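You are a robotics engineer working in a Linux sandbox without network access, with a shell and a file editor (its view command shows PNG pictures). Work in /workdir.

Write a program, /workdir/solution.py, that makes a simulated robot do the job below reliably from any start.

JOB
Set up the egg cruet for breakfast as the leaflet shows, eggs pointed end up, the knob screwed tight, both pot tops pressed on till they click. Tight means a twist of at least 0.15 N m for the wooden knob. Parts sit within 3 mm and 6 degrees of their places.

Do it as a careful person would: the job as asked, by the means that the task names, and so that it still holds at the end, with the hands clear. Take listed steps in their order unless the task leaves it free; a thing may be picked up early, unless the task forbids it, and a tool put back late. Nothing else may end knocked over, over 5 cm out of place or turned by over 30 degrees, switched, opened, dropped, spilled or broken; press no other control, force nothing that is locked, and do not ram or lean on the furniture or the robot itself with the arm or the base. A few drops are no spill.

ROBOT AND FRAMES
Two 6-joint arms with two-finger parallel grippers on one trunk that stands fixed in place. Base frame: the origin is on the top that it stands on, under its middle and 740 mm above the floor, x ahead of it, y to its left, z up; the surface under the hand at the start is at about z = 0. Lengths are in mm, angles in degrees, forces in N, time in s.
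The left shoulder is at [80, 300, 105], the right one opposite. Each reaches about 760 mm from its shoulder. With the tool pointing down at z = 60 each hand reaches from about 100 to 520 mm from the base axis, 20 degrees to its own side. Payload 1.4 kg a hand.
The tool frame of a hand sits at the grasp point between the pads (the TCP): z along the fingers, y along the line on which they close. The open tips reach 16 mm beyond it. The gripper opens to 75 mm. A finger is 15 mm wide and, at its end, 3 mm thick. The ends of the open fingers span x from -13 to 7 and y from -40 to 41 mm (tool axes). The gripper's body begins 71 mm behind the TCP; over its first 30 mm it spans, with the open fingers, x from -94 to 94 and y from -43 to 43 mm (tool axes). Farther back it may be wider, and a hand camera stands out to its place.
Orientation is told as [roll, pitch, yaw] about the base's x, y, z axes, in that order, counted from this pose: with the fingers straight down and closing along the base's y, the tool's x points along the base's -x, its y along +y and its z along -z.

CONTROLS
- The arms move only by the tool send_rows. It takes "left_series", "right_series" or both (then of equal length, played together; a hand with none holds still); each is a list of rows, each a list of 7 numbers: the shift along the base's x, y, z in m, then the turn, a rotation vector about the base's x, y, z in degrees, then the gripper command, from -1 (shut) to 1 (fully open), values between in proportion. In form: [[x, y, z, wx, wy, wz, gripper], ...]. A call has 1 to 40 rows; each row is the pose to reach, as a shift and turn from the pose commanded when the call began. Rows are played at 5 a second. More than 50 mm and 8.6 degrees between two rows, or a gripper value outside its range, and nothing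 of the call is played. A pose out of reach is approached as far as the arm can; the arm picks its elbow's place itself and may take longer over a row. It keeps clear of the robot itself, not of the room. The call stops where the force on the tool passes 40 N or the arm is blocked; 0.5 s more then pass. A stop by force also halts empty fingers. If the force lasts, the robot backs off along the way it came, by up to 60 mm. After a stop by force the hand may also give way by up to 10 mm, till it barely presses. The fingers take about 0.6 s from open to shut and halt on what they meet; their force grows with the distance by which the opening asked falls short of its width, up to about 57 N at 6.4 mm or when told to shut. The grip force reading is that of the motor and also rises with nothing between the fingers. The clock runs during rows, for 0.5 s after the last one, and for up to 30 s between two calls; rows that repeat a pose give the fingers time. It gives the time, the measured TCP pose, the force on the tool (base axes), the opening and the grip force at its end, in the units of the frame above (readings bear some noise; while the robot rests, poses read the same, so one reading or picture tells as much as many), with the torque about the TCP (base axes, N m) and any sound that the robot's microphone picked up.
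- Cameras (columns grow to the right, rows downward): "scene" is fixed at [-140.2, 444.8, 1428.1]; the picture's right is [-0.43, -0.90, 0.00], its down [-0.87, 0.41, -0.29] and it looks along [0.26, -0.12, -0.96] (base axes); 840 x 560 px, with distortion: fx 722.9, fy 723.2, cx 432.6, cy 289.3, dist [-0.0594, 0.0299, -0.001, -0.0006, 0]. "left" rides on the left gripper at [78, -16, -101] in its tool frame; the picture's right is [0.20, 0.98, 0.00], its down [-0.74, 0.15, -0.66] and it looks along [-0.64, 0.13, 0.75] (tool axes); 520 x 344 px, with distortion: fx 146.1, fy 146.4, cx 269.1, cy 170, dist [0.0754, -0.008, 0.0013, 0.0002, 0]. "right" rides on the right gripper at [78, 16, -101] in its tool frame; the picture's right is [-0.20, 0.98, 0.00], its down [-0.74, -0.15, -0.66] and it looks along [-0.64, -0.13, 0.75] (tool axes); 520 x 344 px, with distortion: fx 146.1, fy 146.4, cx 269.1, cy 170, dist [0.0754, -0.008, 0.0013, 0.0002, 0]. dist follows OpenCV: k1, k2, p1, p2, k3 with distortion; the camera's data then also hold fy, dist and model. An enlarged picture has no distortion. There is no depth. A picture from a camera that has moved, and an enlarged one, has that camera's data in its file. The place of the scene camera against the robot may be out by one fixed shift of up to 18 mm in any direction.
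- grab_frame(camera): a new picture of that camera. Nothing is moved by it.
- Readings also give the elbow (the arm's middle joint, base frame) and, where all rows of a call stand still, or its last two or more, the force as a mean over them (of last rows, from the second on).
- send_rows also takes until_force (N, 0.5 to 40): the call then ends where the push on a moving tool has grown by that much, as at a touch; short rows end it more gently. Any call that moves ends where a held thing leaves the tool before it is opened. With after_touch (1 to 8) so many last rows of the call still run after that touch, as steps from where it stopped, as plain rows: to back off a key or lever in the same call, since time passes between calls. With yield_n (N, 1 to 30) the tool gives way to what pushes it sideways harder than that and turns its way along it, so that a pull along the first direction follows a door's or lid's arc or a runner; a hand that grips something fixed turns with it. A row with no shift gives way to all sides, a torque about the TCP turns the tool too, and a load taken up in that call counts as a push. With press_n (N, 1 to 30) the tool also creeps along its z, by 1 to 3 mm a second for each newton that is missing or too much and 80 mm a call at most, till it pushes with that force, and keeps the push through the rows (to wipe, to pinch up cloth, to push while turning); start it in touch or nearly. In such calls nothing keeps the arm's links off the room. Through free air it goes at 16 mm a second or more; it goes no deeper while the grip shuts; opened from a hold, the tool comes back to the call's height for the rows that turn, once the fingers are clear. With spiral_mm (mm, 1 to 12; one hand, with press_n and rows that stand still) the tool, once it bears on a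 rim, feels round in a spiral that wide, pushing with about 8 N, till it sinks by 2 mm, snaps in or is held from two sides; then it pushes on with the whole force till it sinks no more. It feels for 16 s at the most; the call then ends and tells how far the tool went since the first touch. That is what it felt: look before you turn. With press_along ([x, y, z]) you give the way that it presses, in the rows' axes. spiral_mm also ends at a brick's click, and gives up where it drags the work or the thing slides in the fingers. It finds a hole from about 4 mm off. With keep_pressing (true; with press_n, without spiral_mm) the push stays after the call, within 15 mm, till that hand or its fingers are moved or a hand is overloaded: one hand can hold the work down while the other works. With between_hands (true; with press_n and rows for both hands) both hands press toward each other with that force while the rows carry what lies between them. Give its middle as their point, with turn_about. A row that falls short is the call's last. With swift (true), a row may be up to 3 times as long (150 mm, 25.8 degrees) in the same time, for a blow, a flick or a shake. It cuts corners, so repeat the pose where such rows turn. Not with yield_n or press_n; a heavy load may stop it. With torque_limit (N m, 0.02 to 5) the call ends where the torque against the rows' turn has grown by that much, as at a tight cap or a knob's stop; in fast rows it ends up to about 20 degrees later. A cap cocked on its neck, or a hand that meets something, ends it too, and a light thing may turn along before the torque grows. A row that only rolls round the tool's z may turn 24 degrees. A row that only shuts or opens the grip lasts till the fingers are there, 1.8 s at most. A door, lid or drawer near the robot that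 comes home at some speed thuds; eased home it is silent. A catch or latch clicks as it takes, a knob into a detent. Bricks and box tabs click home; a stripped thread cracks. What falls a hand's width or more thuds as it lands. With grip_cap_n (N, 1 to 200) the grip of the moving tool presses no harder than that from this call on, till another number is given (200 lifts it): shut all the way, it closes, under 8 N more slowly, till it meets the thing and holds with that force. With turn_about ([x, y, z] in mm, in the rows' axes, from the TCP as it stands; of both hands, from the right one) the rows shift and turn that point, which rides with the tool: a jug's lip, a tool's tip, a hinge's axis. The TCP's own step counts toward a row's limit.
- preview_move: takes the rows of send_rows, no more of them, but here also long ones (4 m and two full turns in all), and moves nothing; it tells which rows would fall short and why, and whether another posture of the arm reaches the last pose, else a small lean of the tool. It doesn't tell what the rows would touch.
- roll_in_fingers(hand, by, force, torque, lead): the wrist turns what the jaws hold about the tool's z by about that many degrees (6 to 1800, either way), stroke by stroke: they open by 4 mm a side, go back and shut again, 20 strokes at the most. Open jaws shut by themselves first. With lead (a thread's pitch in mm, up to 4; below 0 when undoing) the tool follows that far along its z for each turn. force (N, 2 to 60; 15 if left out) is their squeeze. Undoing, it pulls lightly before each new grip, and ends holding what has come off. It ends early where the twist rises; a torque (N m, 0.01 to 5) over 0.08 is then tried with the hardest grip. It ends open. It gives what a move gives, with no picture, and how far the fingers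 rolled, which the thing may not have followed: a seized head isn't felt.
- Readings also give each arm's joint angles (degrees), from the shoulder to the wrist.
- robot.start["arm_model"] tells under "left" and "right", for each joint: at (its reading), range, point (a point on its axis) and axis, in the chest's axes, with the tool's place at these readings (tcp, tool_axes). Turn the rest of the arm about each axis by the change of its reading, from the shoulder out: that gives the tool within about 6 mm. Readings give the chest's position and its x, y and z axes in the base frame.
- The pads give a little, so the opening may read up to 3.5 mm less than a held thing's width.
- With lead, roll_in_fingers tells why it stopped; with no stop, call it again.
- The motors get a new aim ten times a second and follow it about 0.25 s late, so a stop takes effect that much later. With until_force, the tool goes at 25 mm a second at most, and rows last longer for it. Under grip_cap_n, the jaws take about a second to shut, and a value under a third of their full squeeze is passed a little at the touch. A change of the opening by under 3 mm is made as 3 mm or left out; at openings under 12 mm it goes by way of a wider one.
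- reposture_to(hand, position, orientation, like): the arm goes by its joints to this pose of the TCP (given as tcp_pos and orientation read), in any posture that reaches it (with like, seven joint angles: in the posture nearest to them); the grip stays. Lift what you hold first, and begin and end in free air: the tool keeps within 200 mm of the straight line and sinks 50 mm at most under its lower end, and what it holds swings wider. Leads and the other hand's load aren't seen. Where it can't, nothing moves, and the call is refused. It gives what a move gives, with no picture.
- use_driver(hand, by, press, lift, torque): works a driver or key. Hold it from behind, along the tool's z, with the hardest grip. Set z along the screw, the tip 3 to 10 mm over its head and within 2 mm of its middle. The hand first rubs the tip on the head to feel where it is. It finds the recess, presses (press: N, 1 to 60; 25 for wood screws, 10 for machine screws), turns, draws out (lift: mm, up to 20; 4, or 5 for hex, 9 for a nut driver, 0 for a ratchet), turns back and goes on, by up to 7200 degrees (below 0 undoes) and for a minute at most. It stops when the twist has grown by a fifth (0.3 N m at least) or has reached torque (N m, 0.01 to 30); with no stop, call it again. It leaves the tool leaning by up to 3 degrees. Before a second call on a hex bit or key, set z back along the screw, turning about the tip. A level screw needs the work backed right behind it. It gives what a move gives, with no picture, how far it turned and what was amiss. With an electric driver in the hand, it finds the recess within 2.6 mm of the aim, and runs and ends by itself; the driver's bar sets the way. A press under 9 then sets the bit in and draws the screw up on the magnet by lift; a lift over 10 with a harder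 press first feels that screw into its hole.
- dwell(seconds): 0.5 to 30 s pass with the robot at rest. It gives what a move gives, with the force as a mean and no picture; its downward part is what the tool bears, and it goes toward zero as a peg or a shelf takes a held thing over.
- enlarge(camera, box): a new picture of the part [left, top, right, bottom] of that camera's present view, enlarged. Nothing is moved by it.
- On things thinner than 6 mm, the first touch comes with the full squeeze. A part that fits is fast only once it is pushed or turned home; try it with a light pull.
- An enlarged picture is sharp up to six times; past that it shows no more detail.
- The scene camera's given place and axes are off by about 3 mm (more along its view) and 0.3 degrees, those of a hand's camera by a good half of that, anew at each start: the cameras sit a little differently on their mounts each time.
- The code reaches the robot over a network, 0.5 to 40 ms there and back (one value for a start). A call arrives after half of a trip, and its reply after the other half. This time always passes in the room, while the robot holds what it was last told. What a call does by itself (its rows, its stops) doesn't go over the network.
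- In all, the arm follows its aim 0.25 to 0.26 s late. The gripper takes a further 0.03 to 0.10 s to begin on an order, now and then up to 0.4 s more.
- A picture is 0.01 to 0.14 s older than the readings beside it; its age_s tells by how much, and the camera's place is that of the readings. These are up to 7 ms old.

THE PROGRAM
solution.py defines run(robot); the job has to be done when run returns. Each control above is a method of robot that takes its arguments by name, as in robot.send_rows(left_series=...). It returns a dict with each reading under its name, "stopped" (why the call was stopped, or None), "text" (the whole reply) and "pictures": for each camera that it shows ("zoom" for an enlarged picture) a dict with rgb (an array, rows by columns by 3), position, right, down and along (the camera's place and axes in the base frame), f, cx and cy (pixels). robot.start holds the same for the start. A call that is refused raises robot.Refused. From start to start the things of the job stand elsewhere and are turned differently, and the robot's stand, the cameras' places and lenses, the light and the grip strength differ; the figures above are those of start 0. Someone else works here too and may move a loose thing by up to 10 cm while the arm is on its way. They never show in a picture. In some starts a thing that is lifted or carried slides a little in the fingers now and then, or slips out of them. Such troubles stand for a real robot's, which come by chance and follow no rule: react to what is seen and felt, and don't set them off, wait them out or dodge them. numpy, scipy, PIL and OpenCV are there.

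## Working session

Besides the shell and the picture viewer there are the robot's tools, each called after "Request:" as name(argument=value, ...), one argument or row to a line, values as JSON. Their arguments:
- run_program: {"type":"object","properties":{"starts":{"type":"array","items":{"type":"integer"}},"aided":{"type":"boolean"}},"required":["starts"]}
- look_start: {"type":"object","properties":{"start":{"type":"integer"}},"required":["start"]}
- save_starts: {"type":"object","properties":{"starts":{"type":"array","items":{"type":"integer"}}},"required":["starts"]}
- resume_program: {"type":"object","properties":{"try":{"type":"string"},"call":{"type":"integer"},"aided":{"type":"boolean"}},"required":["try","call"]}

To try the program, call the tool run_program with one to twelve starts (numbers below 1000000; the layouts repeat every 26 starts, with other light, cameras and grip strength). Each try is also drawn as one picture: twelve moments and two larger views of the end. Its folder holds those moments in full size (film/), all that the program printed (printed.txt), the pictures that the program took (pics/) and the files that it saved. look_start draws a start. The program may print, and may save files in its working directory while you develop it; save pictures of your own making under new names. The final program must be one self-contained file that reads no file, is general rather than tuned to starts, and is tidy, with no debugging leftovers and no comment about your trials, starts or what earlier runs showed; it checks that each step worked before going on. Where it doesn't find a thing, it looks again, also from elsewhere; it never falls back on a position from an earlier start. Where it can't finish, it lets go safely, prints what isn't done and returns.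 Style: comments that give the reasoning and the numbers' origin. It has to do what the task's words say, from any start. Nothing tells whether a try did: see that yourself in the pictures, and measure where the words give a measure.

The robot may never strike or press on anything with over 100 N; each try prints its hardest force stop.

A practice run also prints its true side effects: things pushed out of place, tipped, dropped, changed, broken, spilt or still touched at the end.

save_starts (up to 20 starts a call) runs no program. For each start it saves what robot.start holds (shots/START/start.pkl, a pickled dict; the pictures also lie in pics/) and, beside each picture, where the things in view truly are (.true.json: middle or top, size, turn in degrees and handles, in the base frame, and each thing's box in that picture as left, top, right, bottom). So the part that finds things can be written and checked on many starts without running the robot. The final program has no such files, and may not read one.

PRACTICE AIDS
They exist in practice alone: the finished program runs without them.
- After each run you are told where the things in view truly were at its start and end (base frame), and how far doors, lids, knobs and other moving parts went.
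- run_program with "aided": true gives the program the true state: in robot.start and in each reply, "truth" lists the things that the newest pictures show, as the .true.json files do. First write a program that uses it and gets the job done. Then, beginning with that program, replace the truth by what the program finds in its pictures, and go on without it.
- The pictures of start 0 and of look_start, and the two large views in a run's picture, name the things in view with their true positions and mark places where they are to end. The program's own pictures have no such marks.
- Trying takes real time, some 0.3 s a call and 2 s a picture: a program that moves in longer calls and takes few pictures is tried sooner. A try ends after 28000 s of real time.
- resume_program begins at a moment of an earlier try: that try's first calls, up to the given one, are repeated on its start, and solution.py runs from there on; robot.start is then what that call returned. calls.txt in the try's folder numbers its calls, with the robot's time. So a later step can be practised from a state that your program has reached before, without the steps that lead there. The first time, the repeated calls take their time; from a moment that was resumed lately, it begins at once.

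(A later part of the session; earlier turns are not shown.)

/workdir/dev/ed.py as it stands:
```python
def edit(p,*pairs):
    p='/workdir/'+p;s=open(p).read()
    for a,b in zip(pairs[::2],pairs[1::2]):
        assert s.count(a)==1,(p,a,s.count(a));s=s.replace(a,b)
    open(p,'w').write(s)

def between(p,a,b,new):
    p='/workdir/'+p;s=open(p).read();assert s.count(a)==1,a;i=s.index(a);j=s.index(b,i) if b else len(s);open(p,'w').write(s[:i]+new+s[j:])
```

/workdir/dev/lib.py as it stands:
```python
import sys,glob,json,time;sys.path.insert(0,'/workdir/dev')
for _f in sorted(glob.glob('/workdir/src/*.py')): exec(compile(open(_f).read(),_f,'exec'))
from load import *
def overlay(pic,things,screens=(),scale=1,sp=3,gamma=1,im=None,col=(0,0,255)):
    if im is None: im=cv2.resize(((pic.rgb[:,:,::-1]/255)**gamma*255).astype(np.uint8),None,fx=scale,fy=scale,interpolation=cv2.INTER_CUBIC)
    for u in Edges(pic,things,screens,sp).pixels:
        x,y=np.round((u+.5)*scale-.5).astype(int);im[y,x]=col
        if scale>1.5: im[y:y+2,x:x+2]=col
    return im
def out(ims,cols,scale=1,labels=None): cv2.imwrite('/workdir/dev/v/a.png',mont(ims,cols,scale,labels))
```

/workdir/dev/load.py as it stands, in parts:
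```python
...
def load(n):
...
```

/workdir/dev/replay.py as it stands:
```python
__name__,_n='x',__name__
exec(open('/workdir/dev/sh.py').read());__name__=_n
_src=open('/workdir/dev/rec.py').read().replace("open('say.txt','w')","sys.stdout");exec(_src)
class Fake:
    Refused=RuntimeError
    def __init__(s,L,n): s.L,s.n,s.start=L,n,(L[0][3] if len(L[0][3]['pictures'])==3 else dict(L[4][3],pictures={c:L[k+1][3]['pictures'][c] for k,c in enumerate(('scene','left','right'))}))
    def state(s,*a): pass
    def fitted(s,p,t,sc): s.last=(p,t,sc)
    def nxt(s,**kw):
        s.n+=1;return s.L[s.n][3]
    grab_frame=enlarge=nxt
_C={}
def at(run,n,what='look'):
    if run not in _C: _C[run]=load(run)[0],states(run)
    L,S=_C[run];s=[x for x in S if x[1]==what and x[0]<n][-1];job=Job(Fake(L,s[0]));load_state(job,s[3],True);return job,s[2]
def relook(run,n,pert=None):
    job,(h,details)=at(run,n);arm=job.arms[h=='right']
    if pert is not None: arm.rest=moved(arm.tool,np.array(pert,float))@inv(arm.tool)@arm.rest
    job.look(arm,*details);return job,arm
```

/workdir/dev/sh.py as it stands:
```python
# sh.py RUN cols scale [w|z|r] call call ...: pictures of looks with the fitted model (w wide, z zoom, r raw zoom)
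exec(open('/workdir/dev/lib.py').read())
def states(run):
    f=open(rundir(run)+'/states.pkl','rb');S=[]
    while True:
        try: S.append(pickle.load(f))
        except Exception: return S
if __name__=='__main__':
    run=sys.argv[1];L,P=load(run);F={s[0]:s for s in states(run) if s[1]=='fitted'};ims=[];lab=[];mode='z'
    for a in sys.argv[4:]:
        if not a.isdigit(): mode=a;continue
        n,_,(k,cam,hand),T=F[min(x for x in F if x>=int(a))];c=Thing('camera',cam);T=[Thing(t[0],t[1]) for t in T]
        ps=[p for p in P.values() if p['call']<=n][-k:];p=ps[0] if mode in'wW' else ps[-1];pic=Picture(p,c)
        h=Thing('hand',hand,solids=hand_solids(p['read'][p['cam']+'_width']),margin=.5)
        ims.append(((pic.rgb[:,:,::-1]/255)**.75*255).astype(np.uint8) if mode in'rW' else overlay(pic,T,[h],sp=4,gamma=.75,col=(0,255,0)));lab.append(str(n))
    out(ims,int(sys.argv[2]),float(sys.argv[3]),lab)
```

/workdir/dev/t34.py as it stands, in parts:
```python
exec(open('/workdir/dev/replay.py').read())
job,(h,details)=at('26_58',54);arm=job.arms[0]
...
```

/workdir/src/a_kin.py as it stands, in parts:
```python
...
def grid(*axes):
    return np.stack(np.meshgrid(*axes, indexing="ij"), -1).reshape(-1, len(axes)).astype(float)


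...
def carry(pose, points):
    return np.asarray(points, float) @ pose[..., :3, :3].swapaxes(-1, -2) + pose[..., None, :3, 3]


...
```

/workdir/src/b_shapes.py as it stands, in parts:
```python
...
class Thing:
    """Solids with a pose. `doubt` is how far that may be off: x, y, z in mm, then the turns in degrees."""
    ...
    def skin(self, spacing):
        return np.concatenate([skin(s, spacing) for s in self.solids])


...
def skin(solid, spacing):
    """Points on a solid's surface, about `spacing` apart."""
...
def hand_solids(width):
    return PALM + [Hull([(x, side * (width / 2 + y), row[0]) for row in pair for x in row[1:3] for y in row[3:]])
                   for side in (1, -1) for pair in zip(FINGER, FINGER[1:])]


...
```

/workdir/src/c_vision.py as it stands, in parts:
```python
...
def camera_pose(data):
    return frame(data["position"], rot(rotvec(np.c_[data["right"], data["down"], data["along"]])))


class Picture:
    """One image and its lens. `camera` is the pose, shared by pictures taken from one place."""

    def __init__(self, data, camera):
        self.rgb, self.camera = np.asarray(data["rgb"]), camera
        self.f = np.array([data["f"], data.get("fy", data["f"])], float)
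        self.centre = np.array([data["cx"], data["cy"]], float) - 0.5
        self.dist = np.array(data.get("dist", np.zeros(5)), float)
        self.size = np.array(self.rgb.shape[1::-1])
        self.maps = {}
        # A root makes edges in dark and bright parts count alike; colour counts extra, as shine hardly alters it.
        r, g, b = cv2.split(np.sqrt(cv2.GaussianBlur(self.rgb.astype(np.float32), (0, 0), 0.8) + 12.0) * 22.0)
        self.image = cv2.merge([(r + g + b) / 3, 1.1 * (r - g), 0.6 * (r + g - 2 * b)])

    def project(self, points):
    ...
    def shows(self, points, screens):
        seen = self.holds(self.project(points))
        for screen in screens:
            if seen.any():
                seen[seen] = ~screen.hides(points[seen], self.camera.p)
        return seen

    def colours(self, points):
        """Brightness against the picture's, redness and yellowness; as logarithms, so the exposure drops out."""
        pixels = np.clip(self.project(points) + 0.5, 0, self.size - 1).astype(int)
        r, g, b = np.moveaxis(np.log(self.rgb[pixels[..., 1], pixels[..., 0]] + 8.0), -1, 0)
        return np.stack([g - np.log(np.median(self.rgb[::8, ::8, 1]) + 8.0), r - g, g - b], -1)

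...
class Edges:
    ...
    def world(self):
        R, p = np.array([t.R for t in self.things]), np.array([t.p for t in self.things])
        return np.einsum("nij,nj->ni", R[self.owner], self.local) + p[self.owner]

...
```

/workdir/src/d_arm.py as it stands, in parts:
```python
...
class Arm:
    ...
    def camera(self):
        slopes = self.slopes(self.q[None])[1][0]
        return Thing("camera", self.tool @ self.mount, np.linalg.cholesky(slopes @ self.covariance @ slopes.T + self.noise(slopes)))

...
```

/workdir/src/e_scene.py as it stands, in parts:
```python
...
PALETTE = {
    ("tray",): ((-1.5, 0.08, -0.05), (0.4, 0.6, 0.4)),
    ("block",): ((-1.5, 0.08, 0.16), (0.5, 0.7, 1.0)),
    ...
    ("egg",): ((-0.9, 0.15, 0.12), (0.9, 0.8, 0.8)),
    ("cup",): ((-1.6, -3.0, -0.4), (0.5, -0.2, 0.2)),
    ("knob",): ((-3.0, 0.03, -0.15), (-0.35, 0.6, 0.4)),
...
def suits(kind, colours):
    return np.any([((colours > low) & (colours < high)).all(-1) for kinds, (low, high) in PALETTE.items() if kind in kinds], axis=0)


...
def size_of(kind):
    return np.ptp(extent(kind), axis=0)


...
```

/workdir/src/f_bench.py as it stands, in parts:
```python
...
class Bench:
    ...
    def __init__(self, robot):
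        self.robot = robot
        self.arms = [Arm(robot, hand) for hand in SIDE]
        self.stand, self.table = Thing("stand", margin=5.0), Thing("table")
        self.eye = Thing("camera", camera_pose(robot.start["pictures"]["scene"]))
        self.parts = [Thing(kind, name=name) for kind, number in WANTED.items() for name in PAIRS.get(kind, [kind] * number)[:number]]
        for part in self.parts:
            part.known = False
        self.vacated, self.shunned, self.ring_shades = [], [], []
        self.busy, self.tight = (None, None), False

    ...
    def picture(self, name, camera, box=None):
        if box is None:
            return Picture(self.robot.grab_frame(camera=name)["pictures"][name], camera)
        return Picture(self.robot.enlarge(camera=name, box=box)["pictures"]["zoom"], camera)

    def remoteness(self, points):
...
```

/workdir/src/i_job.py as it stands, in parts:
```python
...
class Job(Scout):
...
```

```bash
cd /workdir; export OMP_NUM_THREADS=1; cp -r src dev/old/src_run26; cat > /tmp/e.py <<'E'
exec(open('dev/ed.py').read())
edit('src/c_vision.py','''    def __init__(self, data, camera):
        self.rgb, self.camera = np.asarray(data["rgb"]), camera
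''','''    def __init__(self, data, camera, gains=1.0):
        self.rgb, self.camera = np.float32(data["rgb"]) * np.float32(gains), camera
''','self.rgb.astype(np.float32), (0, 0)','self.rgb, (0, 0)',
'''    def colours(self, points):
        """Brightness against the picture's, redness and yellowness; as logarithms, so the exposure drops out."""
        pixels = np.clip(self.project(points) + 0.5, 0, self.size - 1).astype(int)
        r, g, b = np.moveaxis(np.log(self.rgb[pixels[..., 1], pixels[..., 0]] + 8.0), -1, 0)
''','''    def rgb_at(self, points):
        pixels = np.clip(self.project(points) + 0.5, 0, self.size - 1).astype(int)
        return self.rgb[pixels[..., 1], pixels[..., 0]]

    def balance(self, greys):
        """The gains of red, green and blue that take out the colour cast of camera and light, given points that are grey."""
        rgb = self.rgb_at(greys) + 1.0
        return np.percentile(rgb[:, 1:2] / rgb, range(35, 66, 5), axis=0).mean(0)

    def colours(self, points):
        """Brightness against the picture's, redness and yellowness; as logarithms, so the exposure drops out."""
        r, g, b = np.moveaxis(np.log(self.rgb_at(points) + 8.0), -1, 0)
''')
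edit('src/f_bench.py','''        self.parts = [Thing(kind, name=name) for kind''','''        # The grippers are grey, and every camera sees one: a hand's sees its palm, the scene camera both backs.
        palm, back = grid(range(-60, 10, 5), range(-35, 36, 5), -66), grid(range(-60, -25, 4), range(-20, 21, 4), range(-200, -70, 10))
        greys = {arm.hand: carry(arm.tool, palm) for arm in self.arms}
        greys["scene"] = np.concatenate([carry(arm.tool, back) for arm in self.arms])
        self.gains = {name: Picture(data, Thing("camera", camera_pose(data))).balance(greys[name])
                      for name, data in robot.start["pictures"].items()}
        self.parts = [Thing(kind, name=name) for kind''',
'''        if box is None:
            return Picture(self.robot.grab_frame(camera=name)["pictures"][name], camera)
        return Picture(self.robot.enlarge(camera=name, box=box)["pictures"]["zoom"], camera)
''','''        if box is None:
            return Picture(self.robot.grab_frame(camera=name)["pictures"][name], camera, self.gains[name])
        return Picture(self.robot.enlarge(camera=name, box=box)["pictures"]["zoom"], camera, self.gains[name])
''')
E
python /tmp/e.py; sed -i 's|((pic.rgb\[:,:,::-1\]/255)|(np.clip(pic.rgb[:,:,::-1]/255,0,1)|' dev/lib.py dev/sh.py
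cat > dev/t36.py <<'E'
exec(open('/workdir/dev/replay.py').read())
R=collections.defaultdict(list)
for d in sorted(glob.glob('/workdir/runs/02[56]_*')):
    run=d.split('/')[-1].replace('start','');L,P=load(run);S=states(run);job=Job(Fake(L,0));F=[s for s in S if s[1]=='fitted'];G=collections.defaultdict(list)
    for n,_,(k,cam,hand),T in F[:12]+F[12::6]:
        p=[p for p in P.values() if p['call']<=n][-k];pic=Picture(p,Thing('camera',cam),job.gains[p['cam']]);raw=Picture(p,pic.camera)
        G[p['cam']].append(raw.balance(carry(hand,grid(range(-60, 10, 5), range(-35, 36, 5), -66))))
        TT=[Thing(t[0],t[1],name=t[2]) for t in T];h=Thing('hand',hand,solids=hand_solids(p['read'][p['cam']+'_width']),margin=3)
        for t,x in zip(TT,T):
            if t.kind in('nest',) or x[3]<.5 or x[4]<25 or norm(t.p-pic.camera.p)>420 or t.p[2]>20: continue
            b=t.skin(max(4.0,size_of(t.kind).max()//20));b=t.world(.7*b+.3*b.mean(0));seen=pic.shows(b+3*Z,[h]+[u for u in TT if u is not t])
            if seen.mean()<.6: continue
            c=pic.colours(b[seen]);m=np.median(c,axis=0)
            R[t.name].append((*m,suits(t.kind,m),suits(t.kind,np.median(raw.colours(b[seen]),axis=0)),suits(t.kind,c).mean()))
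    print(run,job.gains['scene'],*[(job.gains[h],np.mean(g,0)-job.gains[h],np.std(g,0)) for h,g in G.items()])
for k,v in R.items():
    v=np.array(v);print(k,len(v),'pass %.2f raw %.2f'%(v[:,3].mean(),v[:,4].mean()),*np.percentile(v[:,:3],[1,10,50,90,99],axis=0).T,'share',np.percentile(v[:,5],[1,5,20]))
E
python dev/t36.py 2>&1 | sed 's/array//g; s/, dtype=float32//g' | cut -c1-230
```

```text
025_28 [0.97 1.   0.96] (([1.  , 1.  , 0.99]), ([-0.  ,  0.  , -0.02]), ([0.01, 0.  , 0.01])) (([0.99, 1.  , 0.96]), ([-0.,  0., -0.]), ([0.02, 0.  , 0.01]))
025_29 [1.03 1.   0.98] (([1.  , 1.  , 0.99]), ([-0.  ,  0.  , -0.01]), ([0.01, 0.  , 0.01])) (([0.95, 1.  , 1.  ]), ([-0.01,  0.  ,  0.  ]), ([0.01, 0.  , 0.01]))
025_30 [1.   1.   0.97] (([0.97, 1.  , 0.97]), ([-0.,  0., -0.]), ([0.01, 0.  , 0.01])) (([0.98, 1.  , 0.96]), ([-0.01,  0.  ,  0.  ]), ([0.01, 0.  , 0.01]))
025_31 [1.01 1.   0.96] (([1.06, 1.  , 0.95]), ([ 0.01,  0.  , -0.02]), ([0.01, 0.  , 0.01])) (([0.95, 1.  , 1.  ]), ([ 0.  ,  0.  , -0.01]), ([0.02, 0.  , 0.01]))
025_32 [0.94 1.   1.  ] (([0.96, 1.  , 1.01]), ([-0.  ,  0.  , -0.01]), ([0.01, 0.  , 0.  ])) (([0.94, 1.  , 1.01]), ([-0.,  0., -0.]), ([0.01, 0.  , 0.01]))
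025_33 [1.01 1.   0.99] (([0.98, 1.  , 1.02]), ([ 0.  ,  0.  , -0.01]), ([0.01, 0.  , 0.01])) (([0.94, 1.  , 1.03]), ([-0.01,  0.  ,  0.  ]), ([0.02, 0.  , 0.02]))
025_35 [0.93 1.   1.04] (([0.94, 1.  , 1.03]), ([-0.01,  0.  ,  0.01]), ([0.01, 0.  , 0.01])) (([0.97, 1.  , 1.02]), ([-0.01,  0.  ,  0.01]), ([0.02, 0.  , 0.02]))
025_36 [1.02 1.   0.97] (([0.95, 1.  , 1.01]), ([-0.  ,  0.  , -0.01]), ([0.01, 0.  , 0.01])) (([1.01, 1.  , 1.  ]), ([ 0.  ,  0.  , -0.01]), ([0.01, 0.  , 0.01]))
025_51 [0.95 1.   1.06] (([0.96, 1.  , 1.05]), ([-0.  ,  0.  , -0.01]), ([0.01, 0.  , 0.01])) (([0.96, 1.  , 1.07]), ([ 0.  ,  0.  , -0.03]), ([0.  , 0.  , 0.01]))
025_53 [0.87 1.   1.09] (([0.86, 1.  , 1.09]), ([-0.  ,  0.  , -0.01]), ([0.01, 0.  , 0.01])) (([0.93, 1.  , 1.04]), ([-0.01,  0.  , -0.01]), ([0.01, 0.  , 0.01]))
026_39 [0.95 1.   1.04] (([0.97, 1.  , 1.03]), ([-0.01,  0.  ,  0.  ]), ([0.01, 0.  , 0.01])) (([0.97, 1.  , 1.08]), ([-0.01,  0.  ,  0.01]), ([0.02, 0.  , 0.04]))
026_46 [1.06 1.   0.94] (([1.03, 1.  , 0.95]), ([ 0.  ,  0.  , -0.01]), ([0., 0., 0.])) (([1.07, 1.  , 0.93]), ([-0.03,  0.  ,  0.  ]), ([0.01, 0.  , 0.01]))
026_48 [0.99 1.   0.95] (([0.96, 1.  , 0.99]), ([ 0.  ,  0.  , -0.01]), ([0.01, 0.  , 0.01])) (([0.97, 1.  , 0.97]), ([ 0.  ,  0.  , -0.01]), ([0.01, 0.  , 0.01]))
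026_57 [0.92 1.   1.06] (([0.93, 1.  , 1.07]), ([ 0.  ,  0.  , -0.01]), ([0.01, 0.  , 0.01])) (([0.95, 1.  , 1.07]), ([ 0.  ,  0.  , -0.01]), ([0.02, 0.  , 0.02]))
026_58 [0.99 1.   1.  ] (([0.6 , 1.  , 1.36]), ([-0.01,  0.  ,  0.02]), ([0.02, 0.  , 0.04])) (([0.91, 1.  , 1.08]), ([ 0.01,  0.  , -0.02]), ([0.  , 0.  , 0.01]))
026_59 [0.93 1.   1.  ] (([0.97, 1.  , 0.99]), ([-0.  ,  0.  , -0.01]), ([0.02, 0.  , 0.01])) (([0.93, 1.  , 1.02]), ([ 0.,  0., -0.]), ([0.01, 0.  , 0.01]))
026_61 [1.   1.   0.97] (([0.99, 1.  , 0.98]), ([-0.,  0., -0.]), ([0.01, 0.  , 0.01])) (([1.08, 1.  , 0.94]), ([-0.01,  0.  ,  0.01]), ([0.01, 0.  , 0.01]))
026_62 [0.89 1.   1.06] (([0.95, 1.  , 1.03]), ([-0.01,  0.  , -0.01]), ([0.02, 0.  , 0.01])) (([0.97, 1.  , 1.02]), ([-0.01,  0.  , -0.  ]), ([0.03, 0.  , 0.03]))
026_77 [0.98 1.   1.01] (([0.97, 1.  , 1.02]), ([-0.  ,  0.  , -0.01]), ([0.01, 0.  , 0.01])) (([0.94, 1.  , 1.  ]), ([-0.02,  0.  ,  0.01]), ([0.02, 0.  , 0.02]))
026_79 [1.01 1.   0.98] (([1.  , 1.  , 0.99]), ([-0.01,  0.  , -0.  ]), ([0.01, 0.  , 0.01])) (([0.95, 1.  , 1.03]), ([-0.01,  0.  ,  0.01]), ([0.01, 0.  , 0.01]))
cup 480 pass 0.91 raw 0.82 [-0.85 -0.68 -0.41 -0.17  0.06] [-0.81 -0.63 -0.38 -0.21 -0.14] [-0.05 -0.03 -0.01  0.02  0.04] share [0.35 0.46 0.61]
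egg 419 pass 0.99 raw 0.98 [-0.9  -0.62 -0.23  0.07  0.26] [0.31 0.34 0.38 0.4  0.43] [0.35 0.37 0.39 0.41 0.43] share [0.51 0.71 0.95]
tray 155 pass 0.97 raw 0.95 [-0.56 -0.52 -0.34  0.11  0.33] [0.06 0.12 0.23 0.26 0.28] [0.01 0.06 0.2  0.23 0.24] share [0.29 0.69 0.91]
column 117 pass 1.00 raw 0.98 [-0.79 -0.64 -0.5  -0.18 -0.01] [-0.03 -0.    0.11  0.21  0.26] [0.04 0.06 0.15 0.24 0.28] share [0.93 0.97 1.  ]
block 205 pass 1.00 raw 1.00 [-0.87 -0.71 -0.56 -0.38 -0.21] [0.22 0.27 0.29 0.3  0.34] [0.33 0.38 0.45 0.47 0.49] share [0.96 1.   1.  ]
gallery 179 pass 1.00 raw 1.00 [-0.36 -0.15  0.14  0.72  0.86] [-0.04 -0.02  0.03  0.05  0.11] [-0.02  0.01  0.08  0.11  0.14] share [0.89 0.92 0.95]
salt 119 pass 1.00 raw 1.00 [-0.3  -0.16  0.11  0.33  0.62] [-0.03 -0.    0.02  0.05  0.08] [-0.    0.01  0.04  0.06  0.08] share [1. 1. 1.]
pepper 66 pass 1.00 raw 0.97 [-1.5  -1.4  -1.22 -0.93 -0.77] [-0.01  0.02  0.15  0.21  0.23] [-0.03  0.    0.08  0.13  0.16] share [0.64 0.72 0.76]
knob 59 pass 1.00 raw 1.00 [-1.5  -1.31 -1.02 -0.71 -0.44] [0.12 0.16 0.19 0.28 0.31] [0.04 0.06 0.09 0.16 0.2 ] share [0.55 0.72 0.82]
silver 40 pass 1.00 raw 1.00 [-0.26 -0.2   0.17  0.36  0.42] [-0.01  0.01  0.03  0.05  0.08] [0.04 0.05 0.07 0.08 0.1 ] share [0.77 0.8  0.85]
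base 61 pass 1.00 raw 1.00 [-0.19 -0.04  0.12  0.5   0.77] [-0.03 -0.    0.02  0.04  0.05] [0.02 0.04 0.07 0.08 0.09] share [0.85 0.95 1.  ]
gold 41 pass 1.00 raw 1.00 [-0.62 -0.47 -0.18  0.06  0.16] [0.2  0.21 0.22 0.25 0.28] [0.77 0.79 0.81 0.88 0.95] share [0.82 0.86 0.94]
leaflet 115 pass 1.00 raw 0.98 [0.16 0.19 0.27 0.36 0.41] [-0.04  0.    0.01  0.03  0.05] [0.   0.02 0.04 0.05 0.06] share [0.78 0.81 0.85]
```

```bash
cd /workdir; sed -i 's|("cup",): ((-1.6, -3.0, -0.4), (0.5, -0.2, 0.2)),|("cup",): ((-1.6, -3.0, -0.25), (0.5, -0.1, 0.2)),|; s|("tray",): ((-1.5, 0.08, -0.05), (0.4, 0.6, 0.4)),|("tray",): ((-1.5, 0.05, -0.05), (0.4, 0.6, 0.4)),|' src/e_scene.py; grep -n "cup\",)\|tray\",)" src/e_scene.py; cat src/i_job.py
```

```text
10:    ("tray",): ((-1.5, 0.05, -0.05), (0.4, 0.6, 0.4)),
14:    ("cup",): ((-1.6, -3.0, -0.25), (0.5, -0.1, 0.2)),
# ---------------------------------------------------------------- the job

class Job(Scout):
    def open_steps(self):
        """What is left to do, in the leaflet's order: the name, the parts not yet in place and their empty seats."""
        for name, seats in self.steps():
            empty = [s for s in seats if all(t.seat != s for t in self.all(name))]
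            if empty or (name == "knob" and not self.tight):
                yield name, [t for t in self.all(name) if t.seat not in seats], empty

    def free_spots(self, relief, radius):
        """A dozen places, far apart, with room around them. The table surely reaches between the trays and the arms."""
        known = [t.world(grid(*extent(t.kind).T)) for t in self.all("tray") + self.all("base")]
        outline = Hull(np.vstack(known + [grid((60, 130), (-300, 300), (0, 10))]))
        cells = self.floor(TABLE[(outline.distance(TABLE + 5 * Z) < 0) & (TABLE[:, 0] > 130)])
        cells = cells[(relief.gap(cells, round(radius)) > -1.5) & (cells[:, 2] < PLATE)]
        spots = sorted(cells, key=lambda c: norm(c - (230, 0, 0)))[:1]
        while 0 < len(spots) < min(14, len(cells)):
            spots.append(cells[np.argmax(cKDTree(spots).query(cells)[0])])
        return spots

    def relays(self, thing, relief):
        """Where a part may wait while the hand takes a new grip or the other hand takes over."""
        kind = thing.kind
        yaws = {"egg": (), "spoon": (), "gallery": (0.0, 45.0)}.get(kind, (0.0,))
        poses = [frame(spot) @ turn(Z, yaw) for yaw in yaws for spot in self.free_spots(relief, size_of(kind)[0] / 2 + 16)]
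        if tilt_of(thing.pose) > 30 and kind in ROUND:
            # The wrist can't stand a part up from every side, so it may first have to be laid another way round.
            poses += [frame(spot) @ turn(Z, 45.0 * k) @ resting(kind, LYING[kind][0])
                      for spot in self.free_spots(relief, size_of(kind)[2] / 2 + 22)[:6] for k in range(8)]
        return [Seat(self.table, pose) for pose in poses] + self.racks(thing)

    def steer(self, arm, target, detail, within):
        """Looks and corrects till the held part, or else the tool, is at target().

        Each correction lands only within half a millimetre or so; after several, a little more must do.
        """
        for attempt in range(8):
            self.look(arm, detail())
            self.check(arm)
            offset = arm.in_hand if arm.held else np.eye(4)
            miss = change(target(), arm.tool @ offset)
            say("  steer", miss)  #DEV
            if max(norm(miss[:2]), abs(miss[2]) / 2, norm(miss[3:]) / 2) < within + 0.2 * attempt:
                return
            arm.settle(target() @ inv(offset))
        raise Trouble(f"the {arm.hand} hand does not come to its mark")

    def check(self, arm):
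        if arm.held and arm.width < 1.0:
            raise Slipped(f"the {arm.held.name} has slipped out")
        if arm.held and arm.held.count > 30 and arm.held.score < 0.3:
            raise Trouble(f"the {arm.held.name} has slid in the fingers")
        if self.missing:
            raise Lost(f"the {self.missing[0].name} is not where it was")

    def pick(self, move):
        arm, thing, grip, kind = move.arm, move.thing, move.grip, move.thing.kind

        def detail():
            return carry(arm.tool @ arm.in_hand if arm.held else thing.pose, thing.skin(4.0))

        self.park(self.other(arm))
        arm.jaws = opening_for(kind, grip, 8.0)
        self.travel(arm, arm.joints(shift(Z, rise_for(kind)) @ thing.pose @ grip))
        for loose in [thing.root] + [thing] * bool(thing.doubt.any()):
            loose.doubt = np.maximum(loose.doubt, resting_doubt(loose, 1.5, True))
        self.steer(arm, lambda: shift(Z, rise_for(kind)) @ thing.pose @ grip, detail, 3.5)
        arm.settle(shift(Z, 0.5) @ thing.pose @ grip)
        self.steer(arm, lambda: shift(Z, 0.5) @ thing.pose @ grip, detail, 0.8 if kind == "egg" else 1.0)
        say("  thing", thing.name, thing.score, thing.count, thing.p)  #DEV
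        if kind == "spoon" and tilt_of(thing.pose) > 80:
            arm.rise(-4.0)  # till the fingertips touch what it lies on
        arm.set_jaws(0.0, grip_cap_n=GRIPS[kind].squeeze)
        say("  shut", arm.width, arm.reply[arm.hand + "_gripper_force"], change(thing.pose @ grip, arm.tool), arm.force)  #DEV
        if not max(width_at(kind, grip) - 7, 0.9) < arm.width < width_at(kind, grip) + 3:
            raise Trouble(f"the fingers did not close on the {thing.name}")
        seat, thing.seat = self.perch(thing), None
        arm.held, arm.in_hand, arm.album = thing, inv(arm.tool) @ thing.pose, []
        heights = np.linspace(0, seat.depth + HOVER + 2, int(seat.depth / 7) + 4)[1:]
        arm.play(arm.joints(drawn_out(arm, seat, best_slant(arm, kind, seat, thing.pose @ grip)[0], heights) @ arm.tool))
        if kind == "spoon":
            # Loosely held it could follow its hole; now its long handle must not lever it round.
            arm.set_jaws(0.0, grip_cap_n=45)
        self.look(arm, detail())
        self.check(arm)
        say("  lifted", arm.width, "tilt", tilt_of(thing.pose), arm.force)  #DEV

    def place(self, move):
        arm, thing, seat, kind = move.arm, move.thing, move.seat, move.thing.kind
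        spin = yaw_of(move.grip_there @ arm.in_hand)
        spin = spin if kind in ROUND else 90.0 * round(spin / 90.0)
        points, slant = thing.skin(4.0), best_slant(arm, kind, seat, seat.pose @ turn(Z, spin) @ inv(arm.in_hand))[0]
        # Pressed onto a slot's near rim a spoon slides in, on the far rim it slides off; so it is aimed a little short.
        aims = [1.0, 2.0, 0.0, 1.0, 2.5] if kind == "spoon" else [0.0] * 3

        def goal(height=0.0):
            inward = unit((arm.foot - seat.pose)[:3, 3] * (1, 1, 0))
            return shift(inward, aims[0]) @ drawn_out(arm, seat, slant, height) @ seat.pose @ turn(Z, spin)

        def hover(height):
            if tilt_of(move.grip_there @ arm.in_hand) > 8:
                raise Trouble(f"the {thing.name} has turned in the fingers")
            return goal(seat.depth + height)

        def detail():
            return np.r_[carry(arm.tool @ arm.in_hand, points), carry(goal(max(seat.depth - 20, -5)), points[points[:, 2] < 12])]

        self.park(self.other(arm))
        corners = way_to(self, arm, arm.joints(hover(HOVER) @ inv(arm.in_hand)))
        if len(corners) > 2 and norm(change(*arm.tool_at(corners[-2:]))[:2]) < 120:
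            # A look before going down among the other parts: they may have been moved meanwhile.
            self.follow(arm, corners[:-1])
            self.look(arm, carry(arm.tool @ arm.in_hand, points))
            self.check(arm)
            corners = way_to(self, arm, arm.joints(hover(HOVER) @ inv(arm.in_hand)))
        self.follow(arm, corners)
        # An egg is let go just over its seat, so that the fingertips stay off the rim; the others stop on a catch or thread.
        short = {"egg": 3.0, "top": 1.5, "knob": 6.0}.get(kind, 0.0) * (seat is move.goal)
        while aims:
            self.steer(arm, lambda: hover(HOVER), detail, 7.0)
            arm.settle(hover(4.5) @ inv(arm.in_hand))
            self.steer(arm, lambda: hover(4.0), detail, 0.7 if seat.depth else 1.5)
            self.robot.state(self, "bring", "hovering")  #DEV
            arm.heard = ""
            if self.sink(arm, lambda height: goal(short + height), seat.depth - short, 5.0 if kind == "egg" else 2.0):
                break
            self.look(arm, detail())
            if thing.p[2] < goal(short + 2.0)[2, 3] and norm(change(goal(), thing.pose)[:2]) < 6:
                break
            heights = np.linspace(thing.p[2] - goal()[2, 3], seat.depth + HOVER + 2, int(seat.depth / 10) + 4)
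            arm.play(arm.joints(goal(heights[1:]) @ inv(goal(heights[0])) @ arm.tool))
            arm.album = []
            del aims[0]
        else:
            raise Trouble(f"the {thing.name} does not go in")
        if seat is move.goal and kind == "top":
            self.snap(arm)
        if seat is move.goal and kind == "knob":
            self.twist(arm, 100.0, 8.0)
        spin = yaw_of(inv(seat.pose) @ arm.tool @ arm.in_hand) if kind == "spoon" else spin * (kind not in ROUND)
        arm.set_jaws(arm.width + 13.0)
        thing.pose = shift(Z, short if kind == "knob" else 0.0) @ seat.pose @ turn(Z, spin)
        arm.held, thing.seat = None, seat if seat.depth else None
        arm.rise(rise_for(kind), 8.0)
        self.inspect(arm, thing)

    def sink(self, arm, way, depth, enough=2.0):
        """Lowers the held part along way(height), pressing with a few newtons at most. Says if it got low `enough`."""
        def height():
            return (arm.tool @ arm.in_hand - way(0.0))[2, 3]

        def on_course():
            return norm(change(way(height()), arm.tool @ arm.in_hand)[:2]) < 7.0 or not depth

        def command(lag):
            """Joint friction alone makes the hand lag by up to 4 mm. More is resistance, and is met with a straight push."""
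            push = height() - aimed - 3.0 if lag > 5.0 else 0.0
            return arm.joints(way(aimed + push) @ inv(arm.in_hand)) + arm.pressing(push / arm.give())

        # A spoon is not shaken: its tip would stay put and its bowl turn in the fingers.
        aimed, sent, patience, shaken = height(), arm.q, 3.0 + 3.0 * arm.give(), not depth or arm.held.kind == "spoon"
        while height() > 0.7 and on_course():
            lag = height() - aimed
            if lag < patience:
                step = min(height() + 1.5, 7.0 if height() > depth - 6 else 4.0 if lag > 4 else 18.0)
                aimed -= step
                before, sent = sent, command(lag)
                arm.nudge(sent - before, int(step / 4) + 3)
            elif shaken or height() < enough:
                break
            else:
                # Caught on a rim: small widening circles let it find the opening.
                angles = np.arange(1, 19) * np.pi / 3
                circles = np.c_[np.cos(angles), np.sin(angles), 0 * angles] * (1.0 + angles[:, None] / 7)
                arm.play(arm.joints(frame(np.r_[circles, np.zeros((1, 3))]) @ arm.tool))
                shaken = True
                say("  SHAKEN")  #DEV
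            say("  sink", aimed, height(), arm.force, change(way(height()), arm.tool @ arm.in_hand))  #DEV
        reached = height() < enough and on_course()
        if height() - aimed > 4.0:
            aimed = height() - 3.0
            arm.nudge(command(0.0) - sent, 4)
        if not reached:  #DEV
            say("  MISSED", height())  #DEV
        return reached

    def snap(self, arm):
        """Presses a top harder and harder till it clicks; a catch takes up to 25 N, and the robot stops at 40."""
        arm.set_jaws(0.0, grip_cap_n=50)
        load = 0.0
        while load < 36 and not arm.clicked:
            arm.bear(4.0)
            load += 4.0
            say("  press", load, arm.tool[:3, 3], arm.force)  #DEV
        if load and not arm.reply["stopped"]:
            arm.bear(-load)

    def inspect(self, arm, thing):
        """Measures how a part that was just let go sits. If it is askew, it counts as loose again."""
        expected = inv(thing.root.pose) @ thing.pose if thing.seat else thing.pose
        thing.doubt = np.array([1.5, 1.5, 1.5, 2, 2, 0 if thing.kind in SPINLESS else 3])
        pictures, screens = self.look(arm, thing.world(thing.skin(4.0)))
        self.check(arm)
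        if thing.score < 0.45:
            thing.doubt = np.array([4, 4, 4, 6, 6, 0 if thing.kind in SPINLESS else 8.0])
            hunt(pictures, thing, screens + self.things)
        expected = thing.root.pose @ expected if thing.seat else expected
        off, slant = middle_of(thing.kind, thing.pose) - middle_of(thing.kind, expected), tilt_of(thing.pose)
        say("  PLACED", thing.name, thing.score, thing.count, off, slant, yaw_of(inv(expected) @ thing.pose))  #DEV
        thing.doubt = resting_doubt(thing, 1.0)
        unsnapped = thing.kind == "top" and thing.seat and not arm.clicked and off[2] > 0.5
        # A spoon hangs straight by itself once it is in its slot, and its distance from the camera is hard to tell.
        askew = norm(off) > (5.0 if thing.kind == "spoon" else 3.0) or slant > 6.0
        if thing.seat and thing.count > 30 and (askew or unsnapped):
            thing.seat = Seat(thing.seat.host, inv(thing.seat.host.pose) @ thing.pose, thing.seat.depth)
            raise Trouble(f"the {thing.name} does not sit right")
        # A seat holds a part to half a millimetre, which is better than the pictures tell; but for the gallery's.
        snug = bool(thing.seat) and thing.kind != "gallery"
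        thing.pose, thing.doubt = frame(off * (1, 1, 0) * (not snug)) @ expected, thing.doubt * (not snug or thing.kind == "spoon")

    def twist(self, arm, most, stride):
        """Turns the gripped knob clockwise about the rod, as far as the arm can. Returns the angle and whether it stalled.

        The torque reading wanders by 0.1 N m while the knob runs free, so twice the 0.15 N m asked for is the limit.
        """
        start, axis, angles = arm.tool, frame(self.one("base").p), stride * np.arange(1, min(int(most / stride), 20) + 1)
        q = arm.joints(shift(Z, -angles / 360) @ axis @ turn(Z, -angles) @ inv(axis) @ start)
        free = arm.play(q[np.cumprod(arm.slack(q) > 2) > 0], torque_limit=0.32)
        return -change(start, arm.tool)[5], not free

    def tighten(self):
        """Screws the knob down stroke by stroke. Its height, 1 mm less for each turn, shows whether it follows."""
        knob, base = self.one("knob"), self.one("base")

        def hold(arm, lean, headings):
            x, y, _ = base.p - arm.foot[:3, 3]
            return frame(np.r_[base.p[:2], knob.p[2]]) @ grip_pose("knob", np.degrees(np.arctan2(y, x)) + headings, lean)

        def half_stroke(arm, lean):
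            able = (posture_costs(arm, arm.joints(hold(arm, lean, np.outer((1, -1), range(4, 81, 4))))) < 1.4).all(0)
            above = arm.joints(shift(Z, rise_for("knob")) @ hold(arm, lean, 0.0))
            return 4.0 * np.cumprod(able).sum() * np.isfinite(posture_costs(arm, above))

        def swing(heading):
            now = wrap(yaw_of(arm.tool) - yaw_of(hold(arm, lean, 0.0)))
            arm.play(arm.joints(hold(arm, lean, np.linspace(now, heading, int(abs(heading - now) / 8) + 2)[1:])))

        def detail():
            return knob.world(knob.skin(4.0))

        arm, lean = max(itertools.product(self.arms, range(0, 50, 5)), key=lambda c: half_stroke(*c) - 0.1 * c[1])
        half = half_stroke(arm, lean)
        self.robot.state(self, "bring", "tighten")  #DEV
        say("TIGHTEN", arm.hand, lean, half)  #DEV
        self.busy = (arm, hold(arm, lean, 0.0))
        self.park(self.other(arm))
        arm.jaws = 42.0
        self.travel(arm, arm.joints(shift(Z, rise_for("knob")) @ hold(arm, lean, 0.0)))
        self.steer(arm, lambda: shift(Z, rise_for("knob")) @ hold(arm, lean, 0.0), detail, 3.5)
        arm.settle(hold(arm, lean, 0.0))
        record, turned, stalled = [], 0.0, False
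        while not self.tight:
            swing(half)
            knob.doubt = np.array([0, 0, 1.5, 0, 0, 0])
            self.steer(arm, lambda: hold(arm, lean, half), detail, 1.8)
            home = knob.p[2] < KNOB_HOME + 1.0
            record.append((turned, knob.p[2]))
            earlier = [height for angle, height in record if angle < turned - 500]
            stuck = len(record) > 70 or (earlier and earlier[-1] - knob.p[2] < 0.5)
            if stuck and not home:
                raise Trouble("the knob does not go down")
            # At 40 N the pads slip at about 0.5 N m: far more than is asked for, too little to strip the thread.
            arm.set_jaws(0.0, grip_cap_n=40)
            arm.bear(2.0)
            proof = stalled and home
            angle, stalled = self.twist(arm, *((45.0, 3.0) if proof else (2 * half, 8.0)))
            say("  stroke", knob.p[2], knob.score, turned, angle, stalled, arm.torque, yaw_of(base.pose))  #DEV
            turned += angle
            self.tight = bool((proof and stalled) or stuck)
            arm.set_jaws(42.0)
        swing(0.0)
        arm.rise(rise_for("knob"), 8.0)

    def bring(self, things, seats):
        """Fills one of the seats: the hardest first, while there is most room, with the part that suits it best."""
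        things = [t for t in things if any(arm.held is t for arm in self.arms)] or things
        for arm in self.arms:
            if arm.held and arm.held not in things:
                self.put_down(arm)
        moves = [min((plan(self, thing, seat) for thing in things), key=lambda m: m.cost) for seat in seats]
        move = max(moves, key=lambda m: m.cost if np.isfinite(m.cost) else -1)
        for _ in range(6):
            self.robot.state(self, "bring", move.thing.name)  #DEV
            say("MOVE", move.thing.name, move.arm.hand, move.cost, move.thing.p.round(), "to", move.seat.pose[:3, 3].round(), "lean", round(np.degrees(np.arctan2(-move.grip[2,0],-move.grip[2,2]))), "yaw", round(yaw_of(move.grip)), "" if move.seat is move.goal else "RELAY")  #DEV
            if np.isinf(move.cost):
                for arm in self.arms:
                    if arm.held:
                        self.put_down(arm)
                # Perhaps it does not lie as it seemed to.
                self.lose(move.thing)
                raise Hopeless(f"no hand can bring the {move.thing.name} to its place")
            if not move.arm.held:
                self.busy = (move.arm, move.thing.pose @ move.grip)
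                self.pick(move)
            self.busy = (move.arm, move.seat.pose @ move.grip_there)
            self.place(move)
            if move.seat == move.goal:
                return
            move = plan(self, move.thing, move.goal)
        raise Trouble(f"the {move.thing.name} gets no nearer to its place")

    def put_down(self, arm):
        """Lowers whatever is in the hand onto a free spot till it touches, however it is held, and lets go."""
        thing, self.busy = arm.held, (arm, arm.tool)
        spots = self.free_spots(Relief([t for t in self.things if t is not thing] + [self.stand]), 45)
        x, y, z = min(spots, key=lambda s: abs(norm(s - arm.foot[:3, 3]) - 280), default=(170, 0, 0))
        heading = np.degrees(np.arctan2(y - arm.foot[1, 3], x - arm.foot[0, 3]))
        self.travel(arm, arm.joints(frame((x, y, z + size_of(thing.kind).max() + 25)) @ aim(heading, 10.0)))
        arm.in_hand, low = np.eye(4), frame((x, y, z + 19)) @ aim(heading, 10.0)
        self.sink(arm, lambda height: shift(Z, height) @ low, 0.0)
        self.let_go(arm)
        raise Lost(f"the {thing.name} had to be put down")

    def let_go(self, arm):
        width = arm.width
        if arm.held:
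            arm.held.pose, width = arm.tool @ arm.in_hand, max(width, width_at(arm.held.kind, inv(arm.in_hand)))
            self.lose(arm.held)
        arm.held = None
        if arm.jaws == 0:
            arm.set_jaws(width + 13.0)
        self.withdraw(arm)

    def withdraw(self, arm):
        """Straight up out of whatever the hand is in, as far as it easily goes."""
        heights = np.arange(0.0, max(190 - arm.tool[2, 3], 1), 10)
        able = np.cumprod(arm.slack(arm.joints(shift(Z, heights) @ arm.tool)) > 1).sum()
        if able > 1:
            arm.rise(heights[able - 1])

    def recover(self, trouble):
        """Gets the hand clear, remembers not to try just the same again, and finds what has gone astray."""
        (arm, tool), self.busy = self.busy, (None, None)
        if arm and not isinstance(trouble, (Lost, Slipped)):
            self.shunned.append((arm.hand, tool))
        arm = next((a for a in self.arms if a.held), arm)
        if arm:
            if arm.held and not isinstance(trouble, Slipped):
                self.withdraw(arm)
                if arm.held.score < 0.3:
                    self.put_down(arm)
            else:
                self.let_go(arm)
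        if self.missing or isinstance(trouble, Lost):
            self.survey(arm)

    def assemble(self):
        for arm in self.arms:
            # The hands start lower than the tallest things, so they first rise where they are.
            arm.play(rows_along([arm.q, posture(arm.q[0], norm(chain(arm.q)[-1][:2, 3]), 200.0)]))
        self.work(Lost())

    def work(self, trouble):
        setbacks = 0
        while setbacks < 8:
            try:
                if trouble:
                    self.recover(trouble)
                trouble = None
                _, things, seats = next(self.open_steps(), (None, None, None))
                if things is None:
                    return
                if seats:
                    self.bring(things, seats)
                else:
                    self.tighten()
                setbacks = max(setbacks - 2, 0)
            except (Trouble, self.robot.Refused) as error:
                say("TROUBLE", error)  #DEV
                print("Setback:", error)
                trouble, setbacks = error, setbacks + (4 if isinstance(error, Hopeless) else 1)

    def finish(self):
        """Leaves both hands empty and clear, and says what is not done."""
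        for arm in sorted(self.arms, key=lambda a: a.tool[2, 3]):
            for action in [self.put_down] * bool(arm.held and arm.width >= 1.0) + [self.let_go, self.park]:
                try:
                    action(arm)
                except (Trouble, self.robot.Refused):
                    continue
        undone = [f"{len(seats)} x {name}" if seats else "tightening the knob" for name, _, seats in self.open_steps()]
        print("Not done: " + ", ".join(undone) if undone else "The cruet is set up.")


def run(robot):
    job = Job(robot)
    try:
        job.assemble()
    finally:
        job.finish()
```

```bash
cd /workdir; for d in runs/026_*; do echo "== $d $(tail -1 $d/say.txt)"; [ $d != runs/026_start58 ] && grep -E "TROUBLE|LOST|MISSED|SHAKEN|!!" $d/say.txt | cut -c1-170; done
```

```text
== runs/026_start39 1241 cpu 287.82 476 MB
361   !! left None snap 30.0 [-2.   2.1 14.2]
398   !! left None snap 30.7 [-1.5  0.2 11.9]
811   !! left stopped in row 4 (left hand): the torque grew by the amount asked; the commanded pose is now the measured one None 24.1 [ 0.2 -0.1 -0.8]
824   !! left stopped in row 3 (left hand): the torque grew by the amount asked; the commanded pose is now the measured one None 24.4 [-0.8  1.5  0.8]
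997 TROUBLE the left hand did not get where it was sent
== runs/026_start46 1082 cpu 246.02 497 MB
189 LOST cup [137.59  46.59   0.  ] 0.07 502.0
189 TROUBLE the cup is not where it was
206 LOST cup [176.82 239.74   0.  ] 0.18 88.0
206 LOST knob [ 195.17 -527.07   17.34] 0.04 63.0
403   !! right None snap 31.0 [-4.1 -1.3 11.6]
441   !! right None snap 31.0 [ 0.3 -0.9 13.1]
867   !! right stopped in row 18 (right hand): the torque grew by the amount asked; the commanded pose is now the measured one None 24.0 [-2.9 -0.8 -0.6]
877   !! right stopped in row 6 (right hand): the torque grew by the amount asked; the commanded pose is now the measured one None 24.0 [ 0.2  0.3 -0.3]
== runs/026_start48 1298 cpu 301.51 467 MB
204 LOST tray [ 312.58 -255.87    0.  ] 0.25 187.0
204 TROUBLE the tray is not where it was
307 LOST tray [ 330.17 -308.1     0.  ] 0.12 68.0
308 TROUBLE the tray is not where it was
439   !! right None snap 30.9 [ 0.8  2.2 15.2]
477   !! right None snap 30.9 [ 0.7  1.6 11.9]
711 TROUBLE the right hand does not come to its mark
766 LOST knob [198.23 360.44  16.85] 0.17 146.0
766 TROUBLE the knob is not where it was
1004   !! left stopped in row 13 (left hand): the torque grew by the amount asked; the commanded pose is now the measured one None 24.1 [ 2.1 -0.7  1.3]
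1014   !! left stopped in row 3 (left hand): the torque grew by the amount asked; the commanded pose is now the measured one None 24.1 [-1.8  4.2  0.2]
== runs/026_start57 1073 cpu 253.04 425 MB
124 LOST cup [335.41 279.98   4.  ] 0.08 504.0
124 TROUBLE the cup is not where it was
382   !! right None snap 30.0 [-0.5  0.2 13.1]
428   !! left None snap 30.0 [-6.6  1.9 13.1]
802   !! left stopped in row 3 (left hand): the torque grew by the amount asked; the commanded pose is now the measured one None 24.2 [-2.   2.5 -0.4]
809   !! left stopped in row 6 (left hand): the torque grew by the amount asked; the commanded pose is now the measured one None 24.2 [-1.3  2.1  0.6]
== runs/026_start58 391 cpu 68.26 361 MB
== runs/026_start59 1156 cpu 264.34 459 MB
356   !! left None snap 30.0 [-5.9  2.5 14.3]
397   !! right None snap 30.9 [-4.4 -3.2 10.2]
612 TROUBLE the right hand does not come to its mark
847   !! left stopped in row 8 (left hand): the torque grew by the amount asked; the commanded pose is now the measured one None 24.2 [1.1 0.6 0.5]
860   !! left stopped in row 10 (left hand): the torque grew by the amount asked; the commanded pose is now the measured one None 24.1 [ 0.   1.5 -0.4]
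1124   MISSED 72.24
== runs/026_start61 1124 cpu 264.95 468 MB
237 LOST salt [ 336.6  -105.92    4.  ] 0.19 256.0
237 TROUBLE the salt is not where it was
348   !! left None snap 31.0 [-2.4 -0.8 11.3]
391   !! left None snap 30.2 [-1.5  1.8 10.5]
820   !! left stopped in row 3 (left hand): the torque grew by the amount asked; the commanded pose is now the measured one None 24.5 [ 0.1  1.3 -0.2]
830   !! left stopped in row 8 (left hand): the torque grew by the amount asked; the commanded pose is now the measured one None 24.1 [ 1.3 -0.9 -0.2]
956   MISSED 74.1
976   MISSED 73.1
990   MISSED 73.42
1007   MISSED 74.07
== runs/026_start62 1083 cpu 247.18 468 MB
360   !! left None snap 30.0 [-3.6  0.7 14.7]
404   !! right None snap 30.2 [-2.8 -3.4  9.7]
815   !! left stopped in row 15 (left hand): the torque grew by the amount asked; the commanded pose is now the measured one None 24.7 [0.5 0.7 0.8]
828   !! left stopped in row 6 (left hand): the torque grew by the amount asked; the commanded pose is now the measured one None 24.2 [0.1 0.4 0.1]
1007   MISSED 72.4
== runs/026_start77 1059 cpu 242.24 472 MB
346   !! left None snap 30.0 [-1.8  1.7 10.3]
386   !! left None snap 30.2 [-0.2  1.3 12.9]
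828   !! left stopped in row 8 (left hand): the torque grew by the amount asked; the commanded pose is now the measured one None 24.4 [ 2.  -0.4  2.6]
841   !! left stopped in row 10 (left hand): the torque grew by the amount asked; the commanded pose is now the measured one None 24.2 [-0.4  0.4  0.9]
== runs/026_start79 1166 cpu 262.97 482 MB
405   !! left None snap 31.0 [ 1.   0.4 14.6]
442   !! left None snap 30.2 [-1.7  1.1 11. ]
884   !! left stopped in row 9 (left hand): the torque grew by the amount asked; the commanded pose is now the measured one None 24.1 [-0.4  1.1 -0.6]
897   !! left stopped in row 3 (left hand): the torque grew by the amount asked; the commanded pose is now the measured one None 24.1 [-1.   0.  -2.1]
1158   MISSED 3.2
```

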